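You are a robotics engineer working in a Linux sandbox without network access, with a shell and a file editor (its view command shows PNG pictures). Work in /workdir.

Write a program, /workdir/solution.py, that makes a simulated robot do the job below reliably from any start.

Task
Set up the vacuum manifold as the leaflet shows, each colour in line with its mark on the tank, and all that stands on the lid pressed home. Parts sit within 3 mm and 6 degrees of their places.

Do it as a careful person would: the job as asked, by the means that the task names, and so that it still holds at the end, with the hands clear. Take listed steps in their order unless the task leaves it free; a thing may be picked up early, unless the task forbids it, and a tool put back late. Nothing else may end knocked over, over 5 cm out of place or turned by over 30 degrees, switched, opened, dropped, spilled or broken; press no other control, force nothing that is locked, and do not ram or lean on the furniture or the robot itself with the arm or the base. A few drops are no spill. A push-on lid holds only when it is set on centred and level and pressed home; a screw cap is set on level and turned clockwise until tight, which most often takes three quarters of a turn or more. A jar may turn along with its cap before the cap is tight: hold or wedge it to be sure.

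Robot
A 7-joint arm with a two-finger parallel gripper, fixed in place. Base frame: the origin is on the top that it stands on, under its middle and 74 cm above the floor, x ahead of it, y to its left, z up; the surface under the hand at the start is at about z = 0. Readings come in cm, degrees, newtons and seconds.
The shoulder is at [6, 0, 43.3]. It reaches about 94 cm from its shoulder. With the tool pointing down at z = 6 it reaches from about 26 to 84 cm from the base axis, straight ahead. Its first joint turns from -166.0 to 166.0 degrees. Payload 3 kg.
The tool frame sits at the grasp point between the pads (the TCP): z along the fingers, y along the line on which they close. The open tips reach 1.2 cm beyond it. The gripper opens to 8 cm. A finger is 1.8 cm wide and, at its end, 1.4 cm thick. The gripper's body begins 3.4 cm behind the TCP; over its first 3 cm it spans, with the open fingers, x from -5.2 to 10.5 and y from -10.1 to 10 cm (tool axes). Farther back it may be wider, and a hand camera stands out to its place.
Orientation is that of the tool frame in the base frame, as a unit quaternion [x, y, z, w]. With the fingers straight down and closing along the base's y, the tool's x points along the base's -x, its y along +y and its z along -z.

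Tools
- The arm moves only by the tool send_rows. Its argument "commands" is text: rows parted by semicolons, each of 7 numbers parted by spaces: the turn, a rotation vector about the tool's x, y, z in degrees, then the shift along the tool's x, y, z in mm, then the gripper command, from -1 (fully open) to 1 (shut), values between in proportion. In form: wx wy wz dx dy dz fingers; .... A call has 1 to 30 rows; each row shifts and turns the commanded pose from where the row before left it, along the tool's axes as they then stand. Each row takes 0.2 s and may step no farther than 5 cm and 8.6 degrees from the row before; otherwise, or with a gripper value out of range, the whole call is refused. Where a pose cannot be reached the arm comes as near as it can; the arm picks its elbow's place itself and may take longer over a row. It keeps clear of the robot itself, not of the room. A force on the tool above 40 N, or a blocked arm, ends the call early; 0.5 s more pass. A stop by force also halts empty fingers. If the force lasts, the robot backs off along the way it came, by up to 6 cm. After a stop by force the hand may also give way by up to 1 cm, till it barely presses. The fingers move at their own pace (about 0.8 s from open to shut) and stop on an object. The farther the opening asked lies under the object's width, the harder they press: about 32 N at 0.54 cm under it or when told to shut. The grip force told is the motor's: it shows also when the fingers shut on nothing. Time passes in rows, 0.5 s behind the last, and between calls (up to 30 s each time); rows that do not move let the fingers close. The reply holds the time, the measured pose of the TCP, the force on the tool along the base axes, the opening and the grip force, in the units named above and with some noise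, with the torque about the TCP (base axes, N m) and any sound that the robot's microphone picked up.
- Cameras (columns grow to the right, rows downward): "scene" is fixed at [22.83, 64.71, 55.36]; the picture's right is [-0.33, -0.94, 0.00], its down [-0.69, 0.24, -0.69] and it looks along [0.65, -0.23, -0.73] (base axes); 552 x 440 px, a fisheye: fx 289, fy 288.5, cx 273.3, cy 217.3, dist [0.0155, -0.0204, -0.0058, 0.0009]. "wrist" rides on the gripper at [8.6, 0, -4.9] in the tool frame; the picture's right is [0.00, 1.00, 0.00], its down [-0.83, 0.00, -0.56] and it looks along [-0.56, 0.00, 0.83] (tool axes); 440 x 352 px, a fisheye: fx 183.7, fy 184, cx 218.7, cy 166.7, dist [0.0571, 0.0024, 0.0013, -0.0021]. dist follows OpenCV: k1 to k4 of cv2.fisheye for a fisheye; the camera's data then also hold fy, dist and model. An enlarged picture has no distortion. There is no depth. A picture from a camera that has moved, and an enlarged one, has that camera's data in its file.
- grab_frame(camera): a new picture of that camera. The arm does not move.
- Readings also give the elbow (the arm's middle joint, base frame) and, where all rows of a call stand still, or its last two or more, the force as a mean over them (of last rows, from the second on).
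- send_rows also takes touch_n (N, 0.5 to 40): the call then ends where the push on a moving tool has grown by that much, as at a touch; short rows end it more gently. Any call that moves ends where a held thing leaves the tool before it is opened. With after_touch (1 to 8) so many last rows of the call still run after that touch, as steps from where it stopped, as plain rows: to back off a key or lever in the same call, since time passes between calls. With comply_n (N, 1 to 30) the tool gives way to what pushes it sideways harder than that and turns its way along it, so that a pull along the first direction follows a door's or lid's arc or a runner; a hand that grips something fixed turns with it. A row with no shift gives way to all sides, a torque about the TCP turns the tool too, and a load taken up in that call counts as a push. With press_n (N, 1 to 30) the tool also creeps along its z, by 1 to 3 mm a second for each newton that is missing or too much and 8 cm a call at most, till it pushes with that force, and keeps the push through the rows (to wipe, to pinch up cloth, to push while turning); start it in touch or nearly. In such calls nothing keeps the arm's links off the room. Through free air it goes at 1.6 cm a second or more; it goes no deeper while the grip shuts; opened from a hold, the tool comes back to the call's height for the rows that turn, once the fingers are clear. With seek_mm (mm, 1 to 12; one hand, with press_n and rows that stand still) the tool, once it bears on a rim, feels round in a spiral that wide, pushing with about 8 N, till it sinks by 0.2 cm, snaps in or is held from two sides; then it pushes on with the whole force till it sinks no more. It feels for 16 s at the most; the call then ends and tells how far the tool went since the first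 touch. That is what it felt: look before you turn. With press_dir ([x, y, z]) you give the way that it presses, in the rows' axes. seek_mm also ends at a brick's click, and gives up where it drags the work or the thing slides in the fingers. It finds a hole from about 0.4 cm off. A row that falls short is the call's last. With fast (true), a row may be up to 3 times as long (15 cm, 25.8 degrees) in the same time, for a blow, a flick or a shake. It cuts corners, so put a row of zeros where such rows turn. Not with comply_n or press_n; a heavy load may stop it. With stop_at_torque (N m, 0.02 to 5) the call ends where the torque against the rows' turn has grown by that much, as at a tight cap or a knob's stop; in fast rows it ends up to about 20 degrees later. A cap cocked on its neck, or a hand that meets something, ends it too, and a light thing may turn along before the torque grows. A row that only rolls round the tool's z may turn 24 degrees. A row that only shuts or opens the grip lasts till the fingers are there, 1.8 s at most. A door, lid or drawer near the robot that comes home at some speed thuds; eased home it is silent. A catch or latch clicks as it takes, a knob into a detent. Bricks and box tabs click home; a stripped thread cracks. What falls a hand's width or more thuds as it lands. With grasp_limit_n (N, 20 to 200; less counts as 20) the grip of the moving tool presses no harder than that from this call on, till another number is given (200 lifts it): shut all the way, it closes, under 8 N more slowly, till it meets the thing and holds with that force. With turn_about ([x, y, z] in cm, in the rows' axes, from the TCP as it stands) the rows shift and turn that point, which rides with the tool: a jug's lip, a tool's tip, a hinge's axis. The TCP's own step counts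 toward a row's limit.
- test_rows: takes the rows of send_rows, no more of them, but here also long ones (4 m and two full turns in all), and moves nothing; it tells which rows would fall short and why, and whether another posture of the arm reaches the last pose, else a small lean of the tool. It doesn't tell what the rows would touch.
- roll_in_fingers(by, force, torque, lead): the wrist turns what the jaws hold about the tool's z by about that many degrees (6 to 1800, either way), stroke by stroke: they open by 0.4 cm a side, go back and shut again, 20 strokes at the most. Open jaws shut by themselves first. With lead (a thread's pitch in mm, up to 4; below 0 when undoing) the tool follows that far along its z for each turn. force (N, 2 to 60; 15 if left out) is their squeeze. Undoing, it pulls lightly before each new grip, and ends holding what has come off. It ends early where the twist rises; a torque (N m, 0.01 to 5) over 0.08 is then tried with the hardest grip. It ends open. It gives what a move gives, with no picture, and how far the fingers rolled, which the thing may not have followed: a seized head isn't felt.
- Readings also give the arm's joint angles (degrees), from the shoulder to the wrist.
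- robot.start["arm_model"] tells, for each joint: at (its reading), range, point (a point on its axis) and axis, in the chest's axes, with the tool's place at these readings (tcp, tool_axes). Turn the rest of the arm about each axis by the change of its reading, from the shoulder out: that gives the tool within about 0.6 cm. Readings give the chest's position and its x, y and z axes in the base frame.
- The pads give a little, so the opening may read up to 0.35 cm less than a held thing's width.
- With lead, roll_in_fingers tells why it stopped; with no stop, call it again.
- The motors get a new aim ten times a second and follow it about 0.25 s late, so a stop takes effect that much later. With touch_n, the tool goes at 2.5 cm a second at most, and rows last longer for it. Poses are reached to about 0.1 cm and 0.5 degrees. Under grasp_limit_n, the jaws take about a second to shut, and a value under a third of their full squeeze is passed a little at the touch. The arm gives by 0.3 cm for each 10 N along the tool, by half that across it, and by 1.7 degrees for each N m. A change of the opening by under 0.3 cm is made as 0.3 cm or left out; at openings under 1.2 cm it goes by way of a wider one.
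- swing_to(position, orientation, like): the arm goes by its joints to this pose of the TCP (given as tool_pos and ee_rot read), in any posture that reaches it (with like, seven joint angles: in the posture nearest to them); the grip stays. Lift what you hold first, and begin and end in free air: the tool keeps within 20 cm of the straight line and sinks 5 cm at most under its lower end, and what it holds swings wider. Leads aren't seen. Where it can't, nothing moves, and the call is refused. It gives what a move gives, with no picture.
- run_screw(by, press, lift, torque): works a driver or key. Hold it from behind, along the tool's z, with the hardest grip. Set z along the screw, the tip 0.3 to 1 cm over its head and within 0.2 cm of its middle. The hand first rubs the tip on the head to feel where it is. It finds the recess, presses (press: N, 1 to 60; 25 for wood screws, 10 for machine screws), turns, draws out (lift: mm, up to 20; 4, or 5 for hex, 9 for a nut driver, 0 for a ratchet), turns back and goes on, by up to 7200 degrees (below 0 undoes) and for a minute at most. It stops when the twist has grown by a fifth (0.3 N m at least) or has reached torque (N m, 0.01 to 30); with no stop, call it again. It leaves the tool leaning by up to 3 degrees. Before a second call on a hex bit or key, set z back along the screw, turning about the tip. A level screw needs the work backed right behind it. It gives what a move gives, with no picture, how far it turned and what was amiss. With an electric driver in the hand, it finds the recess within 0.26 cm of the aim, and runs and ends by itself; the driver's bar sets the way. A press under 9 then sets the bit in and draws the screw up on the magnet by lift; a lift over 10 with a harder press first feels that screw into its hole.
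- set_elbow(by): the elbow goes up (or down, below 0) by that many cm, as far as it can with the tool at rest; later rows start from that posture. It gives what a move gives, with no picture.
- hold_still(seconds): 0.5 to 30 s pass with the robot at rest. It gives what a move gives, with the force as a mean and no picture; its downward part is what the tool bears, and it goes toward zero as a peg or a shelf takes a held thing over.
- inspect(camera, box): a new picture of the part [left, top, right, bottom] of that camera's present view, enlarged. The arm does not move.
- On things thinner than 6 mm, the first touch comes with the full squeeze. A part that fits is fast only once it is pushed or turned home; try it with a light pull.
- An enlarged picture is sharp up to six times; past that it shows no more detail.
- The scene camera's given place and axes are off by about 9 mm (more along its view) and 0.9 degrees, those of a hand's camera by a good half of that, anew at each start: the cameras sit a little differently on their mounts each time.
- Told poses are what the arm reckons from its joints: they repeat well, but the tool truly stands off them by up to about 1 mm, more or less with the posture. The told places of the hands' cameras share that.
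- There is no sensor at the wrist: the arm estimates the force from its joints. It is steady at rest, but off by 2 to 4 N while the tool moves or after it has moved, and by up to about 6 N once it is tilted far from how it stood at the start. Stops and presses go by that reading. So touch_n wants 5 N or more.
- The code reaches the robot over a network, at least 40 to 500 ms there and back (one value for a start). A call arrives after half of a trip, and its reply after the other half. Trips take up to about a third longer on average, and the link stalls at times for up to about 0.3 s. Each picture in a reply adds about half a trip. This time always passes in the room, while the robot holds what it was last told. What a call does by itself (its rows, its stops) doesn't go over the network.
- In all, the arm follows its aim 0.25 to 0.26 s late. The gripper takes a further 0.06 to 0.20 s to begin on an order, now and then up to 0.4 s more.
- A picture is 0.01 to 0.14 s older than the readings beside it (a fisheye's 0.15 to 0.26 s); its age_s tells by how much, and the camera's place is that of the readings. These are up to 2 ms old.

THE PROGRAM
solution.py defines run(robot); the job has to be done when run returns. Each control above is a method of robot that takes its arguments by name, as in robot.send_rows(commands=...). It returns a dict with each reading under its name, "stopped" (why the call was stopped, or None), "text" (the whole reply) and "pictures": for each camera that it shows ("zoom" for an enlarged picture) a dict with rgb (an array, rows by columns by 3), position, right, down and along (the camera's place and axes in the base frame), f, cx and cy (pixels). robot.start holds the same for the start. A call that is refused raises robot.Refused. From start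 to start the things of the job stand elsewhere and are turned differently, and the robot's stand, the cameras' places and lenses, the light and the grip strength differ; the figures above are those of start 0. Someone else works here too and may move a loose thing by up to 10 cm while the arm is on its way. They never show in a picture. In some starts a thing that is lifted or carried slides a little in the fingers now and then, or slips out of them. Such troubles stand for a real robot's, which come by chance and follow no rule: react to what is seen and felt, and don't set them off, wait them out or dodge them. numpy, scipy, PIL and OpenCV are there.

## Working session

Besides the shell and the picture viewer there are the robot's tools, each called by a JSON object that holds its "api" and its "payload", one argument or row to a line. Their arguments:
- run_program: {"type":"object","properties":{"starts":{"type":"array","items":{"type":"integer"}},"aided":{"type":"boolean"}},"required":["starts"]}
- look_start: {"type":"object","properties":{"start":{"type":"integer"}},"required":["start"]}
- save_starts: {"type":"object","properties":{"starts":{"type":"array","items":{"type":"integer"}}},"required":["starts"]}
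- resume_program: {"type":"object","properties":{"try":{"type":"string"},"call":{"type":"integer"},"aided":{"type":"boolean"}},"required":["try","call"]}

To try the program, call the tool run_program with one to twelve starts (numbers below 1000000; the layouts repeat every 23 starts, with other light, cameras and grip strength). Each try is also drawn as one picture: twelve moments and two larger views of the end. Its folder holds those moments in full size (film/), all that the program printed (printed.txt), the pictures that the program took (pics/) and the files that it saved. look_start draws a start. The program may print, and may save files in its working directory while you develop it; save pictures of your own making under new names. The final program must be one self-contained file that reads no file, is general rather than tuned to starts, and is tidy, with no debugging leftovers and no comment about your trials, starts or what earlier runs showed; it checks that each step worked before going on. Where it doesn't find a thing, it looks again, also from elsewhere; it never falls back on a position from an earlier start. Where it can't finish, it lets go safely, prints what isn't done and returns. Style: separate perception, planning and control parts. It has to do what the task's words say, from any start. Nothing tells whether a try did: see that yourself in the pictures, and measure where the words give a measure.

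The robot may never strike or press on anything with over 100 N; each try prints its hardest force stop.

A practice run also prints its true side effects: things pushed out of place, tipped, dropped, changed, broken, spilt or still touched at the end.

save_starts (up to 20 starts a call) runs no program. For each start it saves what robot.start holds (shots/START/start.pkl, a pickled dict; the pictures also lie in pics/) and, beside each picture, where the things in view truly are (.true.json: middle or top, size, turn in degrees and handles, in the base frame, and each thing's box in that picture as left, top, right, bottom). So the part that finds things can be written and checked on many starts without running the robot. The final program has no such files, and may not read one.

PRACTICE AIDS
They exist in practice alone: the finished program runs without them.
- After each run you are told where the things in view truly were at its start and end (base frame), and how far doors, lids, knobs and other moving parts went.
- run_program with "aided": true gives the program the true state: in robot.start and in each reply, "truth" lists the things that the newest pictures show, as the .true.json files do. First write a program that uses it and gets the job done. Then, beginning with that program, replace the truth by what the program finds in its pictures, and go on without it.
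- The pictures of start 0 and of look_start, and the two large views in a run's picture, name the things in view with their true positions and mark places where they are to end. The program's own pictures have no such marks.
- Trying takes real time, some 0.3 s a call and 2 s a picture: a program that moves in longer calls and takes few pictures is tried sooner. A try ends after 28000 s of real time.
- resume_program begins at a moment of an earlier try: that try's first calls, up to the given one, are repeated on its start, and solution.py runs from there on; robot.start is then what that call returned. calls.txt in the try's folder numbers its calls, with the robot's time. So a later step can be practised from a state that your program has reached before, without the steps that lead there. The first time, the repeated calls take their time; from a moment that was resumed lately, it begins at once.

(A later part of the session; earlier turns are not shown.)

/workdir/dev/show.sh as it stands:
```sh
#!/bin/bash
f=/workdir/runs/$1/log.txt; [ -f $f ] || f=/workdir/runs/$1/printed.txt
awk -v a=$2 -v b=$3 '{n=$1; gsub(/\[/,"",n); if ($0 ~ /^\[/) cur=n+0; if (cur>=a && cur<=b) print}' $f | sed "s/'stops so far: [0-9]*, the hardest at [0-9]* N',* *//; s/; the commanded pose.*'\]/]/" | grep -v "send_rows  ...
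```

{"api": "run_program", "payload": {
  "starts": [0,2,4,6,9,11,15,16,18,22],
  "aided": true
}}

```text
start 0: the program ran to its end; ended at 250 s after 164 calls; force stops 0; side effects: none; picture: runs/016_start0/film.png
truly, at the start (base frame, cm): manifold tank middle [52.8, -19.4, 4.3], turned -165.0 degrees; vial carrier middle [82.7, -25.5, 3.2], turned -178.0 degrees; manifold lid middle [21.1, -21.6, 1.9], turned 151.0 degrees; red vial middle [67.2, -1.8, 3.3], turned 159.0 degrees; yellow vial middle [76.5, -5.4, 3.3], turned 159.0 degrees; green vial middle [62.5, -0.1, 3.3], turned 159.0 degrees; blue vial middle [71.8, -3.6, 3.3], turned 159.0 degrees; red tap middle [73.9, 1.8, 2.9], turned 159.0 degrees; red cartridge middle [28.3, -5.2, 4.3], turned -165.0 degrees; yellow tap middle [64.6, 5.3, 2.9], turned 159.0 degrees; yellow cartridge middle [37.9, -2.6, 4.3], turned -165.0 degrees; green tap middle [78.6, 0.0, 2.9], turned 159.0 degrees; green cartridge middle [33.1, -3.9, 4.3], turned -165.0 degrees; blue tap middle [69.2, 3.6, 2.9], turned 159.0 degrees; blue cartridge middle [42.7, -1.4, 4.3], turned -165.0 degrees; black stopper middle [41.3, 4.0, 2.3], turned -165.0 degrees
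truly, at the end (base frame, cm): manifold tank middle [52.8, -19.4, 4.3], turned -165.0 degrees; vial carrier middle [82.9, -25.5, 3.2], turned -178.0 degrees; manifold lid middle [43.0, -33.5, 1.9], turned 178.0 degrees; red vial middle [67.2, -1.8, 3.3], turned 159.0 degrees; yellow vial middle [76.5, -5.4, 3.3], turned 159.0 degrees; green vial middle [62.5, -0.1, 3.3], turned 159.0 degrees; blue vial middle [71.8, -3.6, 3.3], turned 159.0 degrees; red tap middle [57.6, -2.3, 1.1], turned -159.0 degrees; red cartridge middle [28.3, -5.2, 4.3], turned -165.0 degrees; yellow tap middle [64.6, 5.3, 2.9], turned 159.0 degrees; yellow cartridge middle [39.0, -4.2, 2.6], turned -159.0 degrees; green tap middle [78.6, 0.0, 2.9], turned 158.0 degrees; green cartridge middle [33.1, -3.9, 4.3], turned -165.0 degrees; blue tap middle [69.2, 3.6, 2.9], turned 159.0 degrees; blue cartridge middle [48.0, -1.1, 1.5], turned 92.0 degrees; black stopper middle [41.3, 4.0, 2.3], turned -165.0 degrees
snaps 0 events 13

start 2: the program ran to its end; ended at 364 s after 205 calls; force stops 0; side effects: none; picture: runs/016_start2/film.png
truly, at the start (base frame, cm): manifold tank middle [51.0, -13.7, 4.3], turned 180.0 degrees; vial carrier middle [78.5, -14.5, 3.2], turned 154.0 degrees; manifold lid middle [19.6, -18.5, 1.9], turned 175.0 degrees; red vial middle [68.2, -1.6, 3.3], turned -171.0 degrees; yellow vial middle [78.1, 0.0, 3.3], turned -171.0 degrees; green vial middle [63.3, -2.4, 3.3], turned -171.0 degrees; blue vial middle [73.2, -0.8, 3.3], turned -171.0 degrees; red tap middle [72.2, 4.9, 2.9], turned -171.0 degrees; red cartridge middle [26.4, 1.1, 4.3], turned 163.0 degrees; yellow tap middle [62.4, 3.3, 2.9], turned -171.0 degrees; yellow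 cartridge middle [36.0, -1.8, 4.3], turned 163.0 degrees; green tap middle [77.2, 5.7, 2.9], turned -171.0 degrees; green cartridge middle [31.2, -0.4, 4.3], turned 163.0 degrees; blue tap middle [67.3, 4.1, 2.9], turned -171.0 degrees; blue cartridge middle [40.8, -3.2, 4.3], turned 163.0 degrees; black stopper middle [42.4, 2.1, 2.3], turned 163.0 degrees
truly, at the end (base frame, cm): manifold tank middle [51.0, -13.7, 4.3], turned 180.0 degrees; vial carrier middle [52.0, -13.8, 4.4], turned -180.0 degrees; manifold lid middle [52.1, -13.6, 9.9], turned 179.0 degrees; red vial middle [69.5, 0.5, 2.6], turned 142.0 degrees; yellow vial middle [78.1, 0.0, 3.3], turned -171.0 degrees; green vial middle [63.3, -2.4, 3.3], turned -171.0 degrees; blue vial middle [73.2, -0.8, 3.3], turned -171.0 degrees; red tap middle [58.2, -3.3, 0.7], turned 116.0 degrees; red cartridge middle [30.2, 0.6, 2.6], turned 147.0 degrees; yellow tap middle [62.4, 3.3, 2.9], turned -171.0 degrees; yellow cartridge middle [36.0, -1.8, 4.3], turned 163.0 degrees; green tap middle [77.2, 5.7, 2.9], turned -171.0 degrees; green cartridge middle [31.1, -1.4, 4.4], turned 165.0 degrees; blue tap middle [67.3, 4.1, 2.9], turned -171.0 degrees; blue cartridge middle [48.9, 7.8, 0.9], turned -143.0 degrees; black stopper middle [41.6, 3.0, 2.5], turned -139.0 degrees
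snaps 0 events 15

start 4: the program ran to its end; ended at 48 s after 29 calls; force stops 0; side effects: none; picture: runs/016_start4/film.png
truly, at the start (base frame, cm): manifold tank middle [50.1, 25.1, 4.3], turned -130.0 degrees; vial carrier middle [70.1, 46.1, 3.2], turned -135.0 degrees; manifold lid middle [30.2, 0.6, 1.9], turned -138.0 degrees; red vial middle [51.4, 49.0, 3.3], turned -161.0 degrees; yellow vial middle [60.8, 52.3, 3.3], turned -161.0 degrees; green vial middle [46.7, 47.4, 3.3], turned -161.0 degrees; blue vial middle [56.1, 50.7, 3.3], turned -161.0 degrees; red tap middle [54.2, 56.2, 2.9], turned -161.0 degrees; red cartridge middle [23.6, 16.5, 4.3], turned -130.0 degrees; yellow tap middle [44.8, 52.9, 2.9], turned -161.0 degrees; yellow cartridge middle [30.0, 24.2, 4.3], turned -130.0 degrees; green tap middle [58.9, 57.8, 2.9], turned -161.0 degrees; green cartridge middle [26.8, 20.3, 4.3], turned -130.0 degrees; blue tap middle [49.5, 54.5, 2.9], turned -161.0 degrees; blue cartridge middle [33.3, 28.0, 4.3], turned -130.0 degrees; black stopper middle [29.0, 31.5, 2.3], turned -130.0 degrees
truly, at the end (base frame, cm): manifold tank middle [50.1, 25.1, 4.3], turned -130.0 degrees; vial carrier middle [69.8, 47.0, 3.2], turned -127.0 degrees; manifold lid middle [30.2, 0.6, 1.9], turned -138.0 degrees; red vial middle [51.4, 49.0, 3.3], turned -161.0 degrees; yellow vial middle [60.8, 52.3, 3.3], turned -161.0 degrees; green vial middle [46.7, 47.4, 3.3], turned -161.0 degrees; blue vial middle [56.1, 50.7, 3.3], turned -161.0 degrees; red tap middle [54.2, 56.2, 2.9], turned -161.0 degrees; red cartridge middle [23.6, 16.5, 4.3], turned -130.0 degrees; yellow tap middle [44.8, 52.9, 2.9], turned -161.0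 degrees; yellow cartridge middle [30.0, 24.2, 4.3], turned -130.0 degrees; green tap middle [58.9, 57.8, 2.9], turned -161.0 degrees; green cartridge middle [26.8, 20.3, 4.3], turned -130.0 degrees; blue tap middle [49.5, 54.5, 2.9], turned -161.0 degrees; blue cartridge middle [33.3, 28.0, 4.3], turned -130.0 degrees; vacuum gauge middle [20.4, 21.2, 2.6], turned -130.0 degrees
snaps 0 events 2

start 6: the program ran to its end; ended at 411 s after 225 calls; force stops 0; side effects: spe barrel yellow on the floor; spe tap green on the floor; picture: runs/016_start6/film.png
truly, at the start (base frame, cm): manifold tank middle [54.9, -17.9, 4.3], turned 178.0 degrees; vial carrier middle [85.6, -17.1, 3.2], turned 165.0 degrees; manifold lid middle [22.4, -24.5, 1.9], turned -179.0 degrees; red vial middle [70.7, -6.7, 3.3], turned -174.0 degrees; yellow vial middle [80.7, -5.7, 3.3], turned -174.0 degrees; green vial middle [65.8, -7.2, 3.3], turned -174.0 degrees; blue vial middle [75.7, -6.2, 3.3], turned -174.0 degrees; red tap middle [75.1, -0.4, 2.9], turned -174.0 degrees; red cartridge middle [27.3, -3.1, 4.3], turned -168.0 degrees; yellow tap middle [65.2, -1.5, 2.9], turned -174.0 degrees; yellow cartridge middle [37.1, -0.9, 4.3], turned -168.0 degrees; green tap middle [80.1, 0.1, 2.9], turned -174.0 degrees; green cartridge middle [32.2, -2.0, 4.3], turned -168.0 degrees; blue tap middle [70.1, -1.0, 2.9], turned -174.0 degrees; blue cartridge middle [42.0, 0.1, 4.3], turned -168.0 degrees; black stopper middle [40.8, 5.5, 2.3], turned -168.0 degrees
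truly, at the end (base frame, cm): manifold tank middle [54.9, -17.9, 4.3], turned 178.0 degrees; vial carrier middle [55.9, -17.9, 4.4], turned 178.0 degrees; manifold lid middle [56.0, -17.8, 9.9], turned 178.0 degrees; red vial middle [70.8, -6.7, 3.3], turned -175.0 degrees; yellow vial middle [80.7, -5.7, 3.3], turned -174.0 degrees; green vial middle [65.7, -7.2, 3.3], turned -174.0 degrees; blue vial middle [75.7, -6.2, 3.3], turned -174.0 degrees; red tap middle [75.1, -0.4, 2.9], turned -174.0 degrees; red cartridge middle [43.7, -5.8, 0.9], turned 13.0 degrees; yellow tap middle [58.3, -12.3, 1.0], turned -71.0 degrees; green tap middle [69.0, 47.7, -72.9], turned 62.0 degrees; green cartridge middle [32.2, -2.0, 4.3], turned -168.0 degrees; blue tap middle [70.1, -1.0, 2.9], turned -174.0 degrees; blue cartridge middle [42.0, 0.1, 4.3], turned -168.0 degrees; black stopper middle [40.8, 5.5, 2.3], turned -168.0 degrees; black stopper middle [37.3, 4.6, 3.1], turned -171.0 degrees
snaps 0 events 18

start 9: the program ran to its end; ended at 44 s after 27 calls; force stops 0; side effects: none; picture: runs/016_start9/film.png
truly, at the start (base frame, cm): manifold tank middle [51.8, -6.4, 4.3], turned -173.0 degrees; vial carrier middle [82.0, -6.2, 3.2], turned 159.0 degrees; manifold lid middle [22.7, -12.4, 1.9], turned 166.0 degrees; red vial middle [67.5, 10.2, 3.3], turned -176.0 degrees; yellow vial middle [77.4, 11.0, 3.3], turned -176.0 degrees; green vial middle [62.5, 9.9, 3.3], turned -176.0 degrees; blue vial middle [72.5, 10.6, 3.3], turned -176.0 degrees; red tap middle [72.0, 16.4, 2.9], turned -176.0 degrees; red cartridge middle [30.0, 10.0, 4.3], turned 161.0 degrees; yellow tap middle [62.1, 15.6, 2.9], turned -176.0 degrees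; yellow cartridge middle [39.4, 6.7, 4.3], turned 161.0 degrees; green tap middle [77.0, 16.7, 2.9], turned -176.0 degrees; green cartridge middle [34.7, 8.4, 4.3], turned 161.0 degrees; blue tap middle [67.0, 16.0, 2.9], turned -176.0 degrees; blue cartridge middle [44.1, 5.1, 4.3], turned 161.0 degrees; black stopper middle [46.0, 10.2, 2.3], turned 161.0 degrees
truly, at the end (base frame, cm): manifold tank middle [51.8, -6.4, 4.3], turned -173.0 degrees; vial carrier middle [82.3, -6.4, 3.2], turned 164.0 degrees; manifold lid middle [22.7, -12.4, 1.9], turned 166.0 degrees; red vial middle [67.5, 10.2, 3.3], turned -176.0 degrees; yellow vial middle [77.4, 11.0, 3.3], turned -176.0 degrees; green vial middle [62.5, 9.9, 3.3], turned -176.0 degrees; blue vial middle [72.5, 10.6, 3.3], turned -176.0 degrees; red tap middle [72.0, 16.4, 2.9], turned -176.0 degrees; red cartridge middle [30.0, 10.0, 4.3], turned 161.0 degrees; yellow tap middle [62.1, 15.6, 2.9], turned -176.0 degrees; yellow cartridge middle [39.4, 6.7, 4.3], turned 161.0 degrees; green tap middle [77.0, 16.7, 2.9], turned -176.0 degrees; green cartridge middle [34.7, 8.4, 4.3], turned 161.0 degrees; blue tap middle [67.0, 16.0, 2.9], turned -176.0 degrees; blue cartridge middle [44.1, 5.1, 4.3], turned 161.0 degrees; black stopper middle [46.0, 10.2, 2.3], turned 161.0 degrees
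snaps 0 events 2

start 11: the program ran to its end; ended at 301 s after 176 calls; force stops 0; side effects: none; picture: runs/016_start11/film.png
truly, at the start (base frame, cm): manifold tank middle [53.0, -7.3, 4.3], turned 178.0 degrees; vial carrier middle [81.5, -9.5, 3.2], turned 171.0 degrees; manifold lid middle [23.1, -12.5, 1.9], turned 171.0 degrees; red vial middle [65.9, 7.2, 3.3], turned 164.0 degrees; yellow vial middle [75.5, 4.5, 3.3], turned 164.0 degrees; green vial middle [61.1, 8.6, 3.3], turned 164.0 degrees; blue vial middle [70.7, 5.9, 3.3], turned 164.0 degrees; red tap middle [72.3, 11.4, 2.9], turned 164.0 degrees; red cartridge middle [29.0, 8.0, 4.3], turned 162.0 degrees; yellow tap middle [62.6, 14.2, 2.9], turned 164.0 degrees; yellow cartridge middle [38.5, 5.0, 4.3], turned 162.0 degrees; green tap middle [77.1, 10.1, 2.9], turned 164.0 degrees; green cartridge middle [33.8, 6.5, 4.3], turned 162.0 degrees; blue tap middle [67.5, 12.8, 2.9], turned 164.0 degrees; blue cartridge middle [43.3, 3.4, 4.3], turned 162.0 degrees; black stopper middle [45.0, 8.7, 2.3], turned 162.0 degrees
truly, at the end (base frame, cm): manifold tank middle [53.0, -7.3, 4.3], turned 178.0 degrees; vial carrier middle [54.2, -7.3, 4.4], turned 178.0 degrees; manifold lid middle [24.2, -17.8, 1.9], turned 167.0 degrees; red vial middle [66.4, 8.9, 2.9], turned 164.0 degrees; yellow vial middle [75.5, 4.5, 3.3], turned 164.0 degrees; green vial middle [57.9, 1.9, 2.9], turned -142.0 degrees; blue vial middle [70.7, 5.9, 3.3], turned 164.0 degrees; red tap middle [72.3, 11.4, 2.9], turned 164.0 degrees; red cartridge middle [29.6, 15.9, 2.6], turned 5.0 degrees; yellow tap middle [62.6, 14.1, 2.9], turned 165.0 degrees; yellow cartridge middle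 [38.5, 5.0, 4.3], turned 162.0 degrees; green tap middle [77.1, 10.1, 2.9], turned 164.0 degrees; green cartridge middle [33.8, 6.5, 4.3], turned 162.0 degrees; blue tap middle [67.5, 12.8, 2.9], turned 165.0 degrees; blue cartridge middle [44.3, 3.0, 2.6], turned 166.0 degrees; black stopper middle [53.5, 7.4, 0.7], turned 90.0 degrees
snaps 0 events 15

start 15: the program ran to its end; ended at 436 s after 216 calls; force stops 0; side effects: none; picture: runs/016_start15/film.png
truly, at the start (base frame, cm): manifold tank middle [19.0, 52.5, 4.3], turned -97.0 degrees; vial carrier middle [18.4, 81.1, 3.2], turned -65.0 degrees; manifold lid middle [20.3, 21.3, 1.9], turned -68.0 degrees; red vial middle [3.5, 64.0, 3.3], turned -63.0 degrees; yellow vial middle [-1.0, 72.9, 3.3], turned -63.0 degrees; green vial middle [5.8, 59.6, 3.3], turned -63.0 degrees; blue vial middle [1.2, 68.5, 3.3], turned -63.0 degrees; red tap middle [-3.9, 65.8, 2.9], turned -63.0 degrees; red cartridge middle [7.0, 32.1, 4.3], turned -74.0 degrees; yellow tap middle [0.6, 56.9, 2.9], turned -63.0 degrees; yellow cartridge middle [4.3, 41.7, 4.3], turned -74.0 degrees; green tap middle [-6.2, 70.3, 2.9], turned -63.0 degrees; green cartridge middle [5.6, 36.9, 4.3], turned -74.0 degrees; blue tap middle [-1.6, 61.4, 2.9], turned -63.0 degrees; blue cartridge middle [2.9, 46.6, 4.3], turned -74.0 degrees; black stopper middle [-2.4, 45.1, 2.3], turned -74.0 degrees
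truly, at the end (base frame, cm): manifold tank middle [19.0, 52.5, 4.3], turned -97.0 degrees; vial carrier middle [19.3, 53.5, 4.4], turned -96.0 degrees; manifold lid middle [19.1, 53.5, 9.9], turned -97.0 degrees; red vial middle [3.5, 63.9, 3.3], turned -82.0 degrees; yellow vial middle [-1.0, 72.9, 3.3], turned -63.0 degrees; green vial middle [5.8, 59.6, 3.3], turned -63.0 degrees; blue vial middle [13.3, 64.0, 1.1], turned -106.0 degrees; red tap middle [-3.9, 65.8, 2.9], turned -63.0 degrees; red cartridge middle [6.9, 32.1, 4.3], turned -75.0 degrees; yellow tap middle [0.6, 56.9, 2.9], turned -63.0 degrees; yellow cartridge middle [8.4, 41.6, 2.0], turned -123.0 degrees; green tap middle [0.8, 61.9, 2.5], turned -96.0 degrees; green cartridge middle [5.6, 36.9, 4.3], turned -75.0 degrees; blue tap middle [6.9, 54.3, 0.7], turned -158.0 degrees; blue cartridge middle [2.9, 46.5, 4.3], turned -75.0 degrees; black stopper middle [-2.4, 45.1, 2.3], turned -75.0 degrees
snaps 0 events 18

start 16: the program ran to its end; ended at 371 s after 220 calls; force stops 0; side effects: none; picture: runs/016_start16/film.png
truly, at the start (base frame, cm): manifold tank middle [41.3, -36.3, 4.3], turned 136.0 degrees; vial carrier middle [59.4, -59.7, 3.2], turned 137.0 degrees; manifold lid middle [23.7, -14.8, 1.9], turned 133.0 degrees; red vial middle [64.8, -41.9, 3.3], turned 121.0 degrees; yellow vial middle [69.9, -50.5, 3.3], turned 121.0 degrees; green vial middle [62.2, -37.6, 3.3], turned 121.0 degrees; blue vial middle [67.3, -46.2, 3.3], turned 121.0 degrees; red tap middle [72.3, -43.2, 2.9], turned 121.0 degrees; red cartridge middle [33.0, -5.4, 4.3], turned 123.0 degrees; yellow tap middle [67.2, -34.6, 2.9], turned 121.0 degrees; yellow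 cartridge middle [38.3, -13.8, 4.3], turned 123.0 degrees; green tap middle [74.8, -47.5, 2.9], turned 121.0 degrees; green cartridge middle [35.6, -9.6, 4.3], turned 123.0 degrees; blue tap middle [69.7, -38.9, 2.9], turned 121.0 degrees; blue cartridge middle [41.0, -18.1, 4.3], turned 123.0 degrees; black stopper middle [45.7, -15.1, 2.3], turned 123.0 degrees
truly, at the end (base frame, cm): manifold tank middle [41.3, -36.3, 4.3], turned 136.0 degrees; vial carrier middle [42.1, -37.1, 4.4], turned 136.0 degrees; manifold lid middle [42.1, -37.1, 9.9], turned 136.0 degrees; red vial middle [61.6, -39.6, 4.7], turned 122.0 degrees; yellow vial middle [69.1, -50.0, 4.7], turned 121.0 degrees; green vial middle [62.2, -37.6, 3.3], turned 121.0 degrees; blue vial middle [67.3, -46.2, 3.3], turned 121.0 degrees; red tap middle [72.3, -43.2, 2.9], turned 121.0 degrees; red cartridge middle [37.1, -7.5, 2.6], turned 60.0 degrees; yellow tap middle [67.2, -34.6, 2.9], turned 121.0 degrees; yellow cartridge middle [38.3, -13.8, 4.3], turned 123.0 degrees; green tap middle [49.1, -35.5, 1.4], turned 121.0 degrees; green cartridge middle [44.4, -26.2, 0.8], turned -43.0 degrees; blue tap middle [69.7, -38.9, 2.9], turned 121.0 degrees; blue cartridge middle [41.0, -18.1, 4.3], turned 123.0 degrees; black stopper middle [43.0, -10.9, 2.3], turned 123.0 degrees
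snaps 0 events 16

start 18: the program ran to its end; ended at 349 s after 199 calls; force stops 0; side effects: none; picture: runs/016_start18/film.png
truly, at the start (base frame, cm): manifold tank middle [39.9, -37.3, 4.3], turned 130.0 degrees; vial carrier middle [63.2, -58.0, 3.2], turned 133.0 degrees; manifold lid middle [17.0, -21.2, 1.9], turned 133.0 degrees; red vial middle [58.5, -33.7, 3.3], turned 143.0 degrees; yellow vial middle [66.5, -39.7, 3.3], turned 143.0 degrees; green vial middle [54.5, -30.7, 3.3], turned 143.0 degrees; blue vial middle [62.5, -36.7, 3.3], turned 143.0 degrees; red tap middle [66.0, -32.1, 2.9], turned 143.0 degrees; red cartridge middle [38.8, -8.5, 4.3], turned 104.0 degrees; yellow tap middle [58.0, -26.1, 2.9], turned 143.0 degrees; yellow cartridge middle [41.1, -18.2, 4.3], turned 104.0 degrees; green tap middle [70.0, -35.1, 2.9], turned 143.0 degrees; green cartridge middle [40.0, -13.3, 4.3], turned 104.0 degrees; blue tap middle [62.0, -29.1, 2.9], turned 143.0 degrees; blue cartridge middle [42.3, -23.1, 4.3], turned 104.0 degrees; black stopper middle [47.7, -21.8, 2.3], turned 104.0 degrees
truly, at the end (base frame, cm): manifold tank middle [39.9, -37.3, 4.3], turned 130.0 degrees; vial carrier middle [40.7, -38.2, 4.4], turned 130.0 degrees; manifold lid middle [40.6, -38.2, 9.9], turned 130.0 degrees; red vial middle [56.1, -32.9, 2.6], turned 158.0 degrees; yellow vial middle [66.5, -39.7, 3.3], turned 143.0 degrees; green vial middle [54.3, -31.0, 3.4], turned 147.0 degrees; blue vial middle [62.5, -36.7, 3.3], turned 143.0 degrees; red tap middle [48.6, -36.7, 0.7], turned -131.0 degrees; red cartridge middle [38.8, -8.4, 4.3], turned 103.0 degrees; yellow tap middle [64.0, -21.1, 0.7], turned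 148.0 degrees; yellow cartridge middle [46.0, -26.7, 0.8], turned 103.0 degrees; green tap middle [70.0, -35.1, 2.9], turned 143.0 degrees; green cartridge middle [44.0, -30.5, 0.9], turned -81.0 degrees; blue tap middle [62.0, -29.1, 2.9], turned 143.0 degrees; blue cartridge middle [42.3, -23.0, 4.3], turned 103.0 degrees; black stopper middle [47.6, -21.7, 2.3], turned 103.0 degrees
snaps 0 events 12

start 22: the program ran to its end; ended at 293 s after 159 calls; force stops 4, the hardest at 40 N; side effects: spe lid is still touched; picture: runs/016_start22/film.png
truly, at the start (base frame, cm): manifold tank middle [39.7, -34.9, 4.3], turned 147.0 degrees; vial carrier middle [57.2, -57.6, 3.2], turned 127.0 degrees; manifold lid middle [14.8, -20.4, 1.9], turned 138.0 degrees; red vial middle [66.3, -45.5, 3.3], turned 165.0 degrees; yellow vial middle [75.9, -48.2, 3.3], turned 165.0 degrees; green vial middle [61.4, -44.2, 3.3], turned 165.0 degrees; blue vial middle [71.1, -46.9, 3.3], turned 165.0 degrees; red tap middle [72.6, -41.3, 2.9], turned 165.0 degrees; red cartridge middle [30.3, -3.3, 4.3], turned 138.0 degrees; yellow tap middle [62.9, -38.7, 2.9], turned 165.0 degrees; yellow cartridge middle [37.8, -10.0, 4.3], turned 138.0 degrees; green tap middle [77.4, -42.6, 2.9], turned 165.0 degrees; green cartridge middle [34.0, -6.7, 4.3], turned 138.0 degrees; blue tap middle [67.8, -40.0, 2.9], turned 165.0 degrees; blue cartridge middle [41.5, -13.4, 4.3], turned 138.0 degrees; black stopper middle [45.1, -9.3, 2.3], turned 138.0 degrees
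truly, at the end (base frame, cm): manifold tank middle [39.7, -34.9, 4.3], turned 147.0 degrees; vial carrier middle [40.6, -35.5, 4.4], turned 147.0 degrees; manifold lid middle [40.1, -34.9, 38.0], turned -46.0 degrees; red vial middle [66.3, -45.5, 3.3], turned 165.0 degrees; yellow vial middle [45.4, -37.5, 7.2], turned 8.0 degrees; green vial middle [61.4, -44.2, 3.3], turned 165.0 degrees; blue vial middle [71.0, -46.9, 3.3], turned 164.0 degrees; red tap middle [72.6, -41.3, 2.9], turned 165.0 degrees; red cartridge middle [30.3, -3.3, 4.3], turned 138.0 degrees; yellow tap middle [62.9, -38.7, 2.9], turned 165.0 degrees; yellow cartridge middle [37.8, -10.0, 4.3], turned 138.0 degrees; green tap middle [77.4, -42.6, 2.9], turned 165.0 degrees; green cartridge middle [34.0, -6.7, 4.3], turned 138.0 degrees; blue tap middle [67.8, -40.0, 2.9], turned 165.0 degrees; blue cartridge middle [41.5, -13.4, 4.3], turned 138.0 degrees; vacuum gauge middle [35.1, -0.2, 2.6], turned 138.0 degrees
snaps 0 events 14
```

```bash
cd /workdir; for s in 0 2 4 6 9 11 15 16 18 22; do echo == $s; grep -v "thud" runs/016_start$s/events.txt | cut -c1-150 | sed 's/\(\.[0-9]\)[0-9]/\1/g'; done; grep -h SWING runs/016*/log.txt | shuf -n 8 | cut -c1-170; grep -hc SWING runs/016*/log.txt | tr '\n' ' '; grep -h "heard" runs/016*/events.txt | sed 's/^[0-9]* //; s/ \[-*[0-9].*//' | sort | uniq -c
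```

```text
== 0
37 the camera cannot be brought over the place
37 DROP carrier from [-0.0  0.0  9.1] went [0.2  0.0 3.2 ] tilt 0 rolled 0.0
57 DROP lid from [21.3  -6.9 26.8] went [ 0.5 -5.    1.9 ] tilt 180 rolled 0.0
73 DROP gauge from [ 2.9  0.1 15.  ] not seen
88 DROP stopper from [ 1.4  0.1 21.9] not seen
105 DROP red tap from [-6.1 -4.6 25.9] went [-10.1   0.9   1.1 ] tilt 95 rolled 0.0
125 DROP green tap from [-0.0 -0.0  7.3 ] went [0.1 0.3 2.9 ] tilt 0 rolled 0.0
145 DROP yellow cartridge from [ 0.0  0.1  11.1] went [ 1.0 -1.6  2.6 ] tilt 90 rolled 0.0
163 DROP blue cartridge from [-0.0 -0.1 26.0] went [5.2 0.4 1.5 ] tilt 101 rolled 0.0
== 2
58 DROP blue vial from [-0.1  0.1 21.9] went [ 0.1  -0.0  3.3 ] tilt 0 rolled 0.0
77 DROP red vial from [-0.0 -0.1 26.4] went [1.2 2.2  2.6 ] tilt 90 rolled 0.0
113 DROP gauge from [ 1.3  0.4 11.1] not seen
131 DROP stopper from [-0.0  0.0 13.9] went [-0.7  0.9   2.5 ] tilt 90 rolled 0.0
150 DROP red tap from [ -7.3 -10.1  25.9] went [-6.7  2.2  0.7 ] tilt 90 rolled 0.0
168 DROP blue tap from [-0.    0.0 19.1] went [-0.0  0.2  2.9 ] tilt 0 rolled 0.0
186 the camera cannot be brought over the place
186 DROP red cartridge from [ 4.3  2.0 11.1] went [-0.5 -2.6  2.6 ] tilt 89 rolled 0.0
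204 DROP blue cartridge from [ 7.0 -5.9 26.1] went [ 1.0 16.9  0.9 ] tilt 88 rolled 0.0
== 4
29 stopped in row 8: the held thing left the tool [39.0, 59.0, -5.6, 60.5, 6.5, 57.0, -11.9]
29 Not done: it slipped out of the fingers
== 6
58 DROP blue vial from [-0.0 -0.0 26.5 ] went [ 0.0 -0.1  3.3 ] tilt 0 rolled 0.0
79 DROP red vial from [-0.0 -0.0 20.0] went [0.1 0.0 3.3 ] tilt 0 rolled 0.0
83 Trying again: the hand touched something on its way to the lid.
86 Trying again: the lid is not where it was.
130 DROP gauge from [15.2  1.8 26.1] went [2.3  0.2 1.9 ] tilt 0 rolled 0.0
149 DROP stopper from [ 1.3  0.1 17.8] went [ 0.0 -0.0  3.1 ] tilt 0 rolled 0.0
168 DROP green tap from [-10.0  -0.1  25.8] went [ -1.    47.9 -72.9 ] tilt 95 rolled 0.0
188 DROP yellow tap from [-1.6 -6.7 26.0] went [-5.1 -3.8  1.  ] tilt 105 rolled 0.0
205 DROP yellow cartridge from [13.7 -9.0 26.0] went [-25.0 -19.3 -73.1 ] tilt 88 rolled 0.0
224 DROP red cartridge from [13.4  -6.3 25.9] went [3.0 3.6 0.9 ] tilt 88 rolled 0.0
== 9
27 stopped in row 7: the held thing left the tool [-2.9, 59.4, -2.7, 66.3, 2.7, 54.4, 15.0]
27 Not done: it slipped out of the fingers
== 11
57 DROP green vial from [-2.7 -5.7 26.6] went [-0.4  -1.0  2.9 ] tilt 0 rolled 0.0
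75 DROP red vial from [-0.0  0.1  26.6] went [0.5 1.6 2.9 ] tilt 72 rolled 0.0
82 failed lid the fingers did not get hold of the lid
99 DROP gauge from [ 2.6  1.2 19.0] not seen
117 DROP stopper from [ 0.0  0.0 19.8] went [ 8.5 -1.2  0.7 ] tilt 90 rolled 0.0
120 failed blue tap the hand touched something on its way to the blue tap
140 DROP yellow tap from [-0.0 -0.0 11.2] went [0.0 0.2 2.9 ] tilt 0 rolled 0.0
158 DROP blue cartridge from [-0.1  0.0  9.1] went [ 1.0 -0.4  2.6 ] tilt 90 rolled 0.0
174 the camera cannot be brought over the place
174 DROP red cartridge from [ 8.8  2.9 25.9] went [-8.3   5.0  2.6 ] tilt 90 rolled 0.0
== 15
25 Trying again: the fingers did not get hold of the carrier.
28 Trying again: the carrier is not where it was.
43    TRUE held carrier [0.1 0.0 0.5] yaw 0.4 tilt 0/0.2
43 slid carrier [ 0.0 -0.0 -0.4 -0.1 -0.6 -0.3]
71 DROP blue vial from [ 5.4 -8.5 26.6] went [6.5 3.8 1.1 ] tilt 83 rolled 0.0
93 DROP red vial from [ 0.0 -0.0 18.0] went [-0.0 -0.1   3.3 ] tilt 0 rolled 0.0
127 DROP gauge from [ 9.4 17.0 26.2 ] not seen
140 DROP stopper from [10.6  2.8 25.9] not seen
160 DROP green tap from [ 1.4  -7.5 25.7] went [ 5.2 -1.0  2.5 ] tilt 90 rolled 0.0
177 DROP blue tap from [ 6.0 -2.9 26.0] went [ 2.3  -4.2  0.7 ] tilt 90 rolled 0.0
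196 DROP red cartridge from [-0.0  0.0 11.1] went [-0.0 -0.0  4.3 ] tilt 0 rolled 0.0
215 DROP yellow cartridge from [-0.1 -0.1 15.0] went [ 4.2 -0.0  2.  ] tilt 111 rolled 0.0
== 16
59 DROP red vial from [-2.3  1.5 26.5] went [-0.8  0.8  4.7 ] tilt 0 rolled 0.0
82 DROP yellow vial from [ 0.0  0.1 26.4] went [-0.7  0.4  4.7 ] tilt 0 rolled 0.0
123 DROP gauge from [ 8.4 -5.0 26.2] went [ 0.1 -0.1  1.9 ] tilt 0 rolled 0.0
141 DROP stopper from [ 2.9 -8.7 25.9 ] went [  2.3  -12.5   0.7 ] tilt 90 rolled 0.0
159 DROP green tap from [-16.0  11.2  25.8] went [-9.3  0.9  1.4 ] tilt 77 rolled 0.0
180 DROP red tap from [ 0.0 -0.0 15.3] went [0.2 0.3 2.9 ] tilt 0 rolled 0.0
200 DROP red cartridge from [ 1.4 -0.2 19.1] went [ 2.6 -1.7  2.6 ] tilt 89 rolled 0.0
219 DROP green cartridge from [  6.9 -18.4  26.0] went [1.7 1.9 0.8 ] tilt 89 rolled 0.0
== 18
60 DROP red vial from [-2.8 -2.5 26.5] went [0.2 3.3  2.6 ] tilt 90 rolled 0.0
78 DROP green vial from [ 0.0  0.0 18.0] went [-0.3 -0.3  3.4 ] tilt 12 rolled 0.0
113 DROP gauge from [-0.   -0.0 13.  ] not seen
127 DROP stopper from [-0.0  0.   15.9] not seen
145 DROP red tap from [-9.0 -3.1 25.8] went [-8.2 -1.2  0.7 ] tilt 90 rolled 0.0
164 DROP yellow tap from [0.0 0.0 9.2] went [6.0 5.2  0.7 ] tilt 90 rolled 0.0
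181 DROP green cartridge from [  1.1 -16.6  26.0] went [ 2.8 -0.4  0.9 ] tilt 89 rolled 0.0
198 DROP yellow cartridge from [-0.3  -9.7 25.8] went [5.1 1.2 0.8 ] tilt 89 rolled 0.0
== 22
58 DROP yellow vial from [-30.4  10.6  26.4] went [-0.4  0.2  7.2 ] tilt 0 rolled 0.0
79 DROP blue vial from [ 0.0 -0.1  20.2] went [-0.1 -0.0  3.3 ] tilt 0 rolled 0.0
98 sought lid False [-0.2 -0.0  1.5]
99 Trying again: the lid did not go in.
102 Trying again: the tank is not where it was.
130 stopped in row 30: the force on the tool passed its limit at 40 N (the [-42.0, 12.3, -45.5, 109.2, 7.4, 82.2, -6.2]
130 Trying again: the arm was stopped: stopped in row 30: the force on the tool passed its limit at 40 N (the readings are from after the stop); the c
132 Trying again: the arm fell short of its aim.
157 stopped in row 30: the force on the tool passed its limit at 40 N (the [-41.8, 12.8, -45.9, 108.7, 8.1, 82.7, -6.3]
157 Trying again: the arm was stopped: stopped in row 30: the force on the tool passed its limit at 40 N (the readings are from after the stop); the c
159 Trying again: the arm fell short of its aim.
159 Not done: the lid could not be put in its place
[77 123] SWING [-22.2, 28.3, -21.7, 106.2, 13.8, 47.8, 85.2] [-40.1, 26.5, -2.0, 106.4, 1.0, 47.2, 93.5] [0.01 0.02 0.03] None
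[129 244] SWING [-20.9, 10.9, 37.5, 109.2, -6.0, 82.2, 4.7] [13.4, 8.7, 1.1, 109.3, -0.6, 81.8, 0.5] [0.01 0.01 0.04] None
[182 312] SWING [-59.1, 29.6, 28.2, 106.3, -18.2, 48.4, -48.8] [-33.0, 26.5, -0.4, 106.6, 0.4, 46.6, -60.5] [0.02 0.01 0.  ] None
[121 234] SWING [-46.7, 10.1, -25.3, 108.7, 3.6, 82.2, -3.2] [-68.0, 9.2, -2.6, 108.8, 0.2, 82.0, -0.5] [ 0.03  0.03 -0.02] None
[177 325] SWING [24.6, -28.8, -22.1, 171.3, -12.9, 44.2, 20.4] [6.4, -26.8, 0.3, 171.4, 2.7, 43.2, 9.4] [-0.03  0.03 -0.03] None
[177 332] SWING [9.4, 17.6, -28.3, 123.5, 12.4, 41.8, -24.9] [-18.0, 15.5, -0.5, 123.7, -0.2, 40.9, -16.1] [ 0.02 -0.01  0.  ] None
[7 10] SWING [-20.9, 8.5, -24.1, 135.3, 5.6, 37.2, -5.3] [-44.3, 7.7, -1.1, 135.3, 0.1, 37.0, -1.3] [-0.03 -0.03  0.01] None
[88 146] SWING [-35.1, -8.7, -22.1, 155.6, -5.9, 32.8, -52.3] [-56.5, -8.1, 0.4, 155.8, 0.2, 32.3, -56.7] [-0.01 -0.01  0.01] None
4 5 6 10 5 4 9 1 7 0      41 heard: thud
      1 heard: thud, thud
      1 heard: thud, thud, thud
```

```bash
cd /workdir; dev/show.sh 016_start4 24 30 220; dev/show.sh 016_start9 22 28 220;  dev/show.sh 016_start22 97 133 220 | grep -v SWING | cut -c1-200; dev/show.sh 016_start15 20 29 150; grep -c . runs/016_start4/calls.txt; tail -5 runs/016_start4/calls.txt
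```

```text
[24 36] SWING [37.7, 9.5, 18.4, 109.0, -2.8, 82.2, 2.4] [51.7, 9.1, 3.7, 109.0, -0.7, 82.1, 0.7] [ 0.    0.   -0.04] None
[26 40]    fit locate carrier sup 0.91 n 191 [-0.02  0.    0.05 -0.   -0.    0.02]
[29 48]       ~  ['stopped in row 8: the held thing left the tool'] [70.12, 46.13, 20.94] F [-1.6, 0.4, -0.3] op 0.0
[29 48] EVENT stopped in row 8: the held thing left the tool [39.0, 59.0, -5.6, 60.5, 6.5, 57.0, -11.9]
[29 48] PRINT Not done: it slipped out of the fingers
[29 48] END tank [50.74 25.92  0.  ] -129.5
[29 48] END lid [30.19  0.63  0.  ] -137.6
[29 48] END cartridge tray [26.34 24.05  0.03] -129.8
[29 48] END vial tray [52.86 52.55  0.05] -160.7
[29 48] cpu 4 wall 82 snaps 0
[22 31]    fit candidates tray sup 0.73 n 66 [-0.09 -0.14  0.05 -0.   -0.   -0.02]
[22 31]    fit read_tray  sup 0.89 n 427 [-0.03  0.    0.03 -0.    0.   -0.03]
[22 31] GRASP carrier [76.32 -4.62  6.2  16.27 -0.  ] ways 12 11
[24 37]    fit locate carrier sup 0.90 n 190 [ 0.01  0.12  0.06 -0.   -0.    0.01]
[27 44]       ~  ['stopped in row 7: the held thing left the tool'] [81.96, -6.29, 15.93] F [0.4, -0.2, -1.4] op 0.0
[27 44] EVENT stopped in row 7: the held thing left the tool [-2.9, 59.4, -2.7, 66.3, 2.7, 54.4, 15.0]
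[27 44] PRINT Not done: it slipped out of the fingers
[27 44] END tank [52.89 -6.31  0.  ] -173.4
[27 44] END lid [ 22.76 -12.42   0.  ] 166.5
[27 44] END cartridge tray [37.97 10.13  0.06] 160.7
[27 44] END vial tray [69.78 13.18  0.03] -175.8
[27 44] cpu 4 wall 74 snaps 0
[97 185]       ~  ['stopped in row 2: TOUCH'] [40.75, -35.59, 12.95] F [-0.5, -0.3, -2.0] op 2.47
[98 203]       ~ 10 ['the tool went since the first touch: [-0.29, -0.05, -0.03]'] [40.38, -35.49, 12.89] F [0.9, 0.9, 3.8] op 2.47
[98 203]    LOWERED lid False [-0.21 -0.05  1.51] [0.9, 0.9, 3.8]
[98 203] EVENT sought lid False [-0.21 -0.05  1.51]
[99 204] PRINT Trying again: the lid did not go in.
[102 208]    fit locate tank sup 0.00 n 0 [0. 0. 0. 0. 0. 0.]
[102 208] PRINT Trying again: the tank is not where it was.
[107 220]    fit candidates tank sup 0.27 n 44 [ 0.14 -0.31  0.09 -0.    0.    0.69]
[108 220]    fit candidates tank sup 0.31 n 47 [ 0.09  0.13  0.   -0.    0.    0.18]
[109 220]    fit candidates tank sup 0.16 n 32 [-0.11 -0.04  0.32 -0.   -0.   -0.31]
[110 220]    fit candidates tank sup 0.21 n 35 [-0.25  0.01  0.19 -0.   -0.   -0.43]
[111 220]    fit candidates tank sup 0.30 n 55 [-0.08 -0.33  0.26  0.    0.    0.07]
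[114 225]    fit candidates tank sup 0.24 n 28 [ 0.12  0.    0.06 -0.    0.   -0.13]
[115 225]    fit candidates tank sup 0.25 n 35 [ 0.38  0.04 -0.25  0.    0.    0.55]
[116 225]    fit candidates tank sup 0.22 n 36 [ 0.45  0.27  0.04 -0.    0.   -0.23]
[117 225]    fit candidates tank sup 0.12 n 36 [-0.29  0.25 -0.04  0.   -0.    0.15]
[120 231]    fit candidates tank sup 0.00 n 0 [-0.16 -0.1  -0.   -0.   -0.    3.18]
[124 240]    fit candidates tank sup 0.22 n 46 [ 0.07 -0.31 -0.15  0.   -0.    0.75]
[125 240]    fit candidates tank sup 0.40 n 75 [-0.1   0.31  0.07 -0.   -0.   -0.23]
[126 240]    fit candidates tank sup 0.21 n 39 [-0.05 -0.35  0.08  0.    0.   -0.07]
[127 240]    fit candidates tank sup 0.14 n 24 [ 0.11  0.16 -0.14 -0.   -0.   -0.06]
[128 240]    fit candidates tank sup 0.15 n 31 [-0.14  0.22  0.04 -0.   -0.   -0.91]
[130 250]       ~  ['stopped in row 30: the force on the tool passed its limit at 40 N (the readings are from after the stop)'] [10.85, -51.77, 39.95] F [0.4, 0.3, -3.1] op 2.47
[130 250] EVENT stopped in row 30: the force on the tool passed its limit at 40 N (the [-42.0, 12.3, -45.5, 109.2, 7.4, 82.2, -6.2]
[130 250] PRINT Trying again: the arm was stopped: stopped in row 30: the force on the tool passed its limit at 40 N (the readings are from after the stop); the commanded pose is now the measured one.
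[132 256] PRINT Trying again: the arm fell short of its aim.
[20 34]    fit candidates tray sup 0.77 n 54 [-0.15 -0.03  0.08 -0.   -0.    0.01]
[20 34]    fit read_tray  sup 0.91 n 489 [ 0.01  0.    0.03  0.   -0.    0.03]
[20 34] GRASP carrier [ 82.09  81.17   6.28 -33.32  16.  ] ways 12 11
[22 41]    fit locate carrier sup 0.89 n 176 [ 0.02 -0.14  0.03 -0.   -0.    0.01]
[25 49] PRINT Trying again: the fingers did not get hold of the carrier.
[25 49] GRASP carrier [ 81.99  81.25   6.31 -33.26  16.  ] ways 12 11
[28 54]    fit locate carrier sup 0.00 n 0 [0. 0. 0. 0. 0. 0.]
[28 54] PRINT Trying again: the carrier is not where it was.
29
25 40.2 s send_rows
26 40.4 s inspect
27 44.1 s send_rows
28 45.2 s send_rows
29 47.6 s send_rows
```

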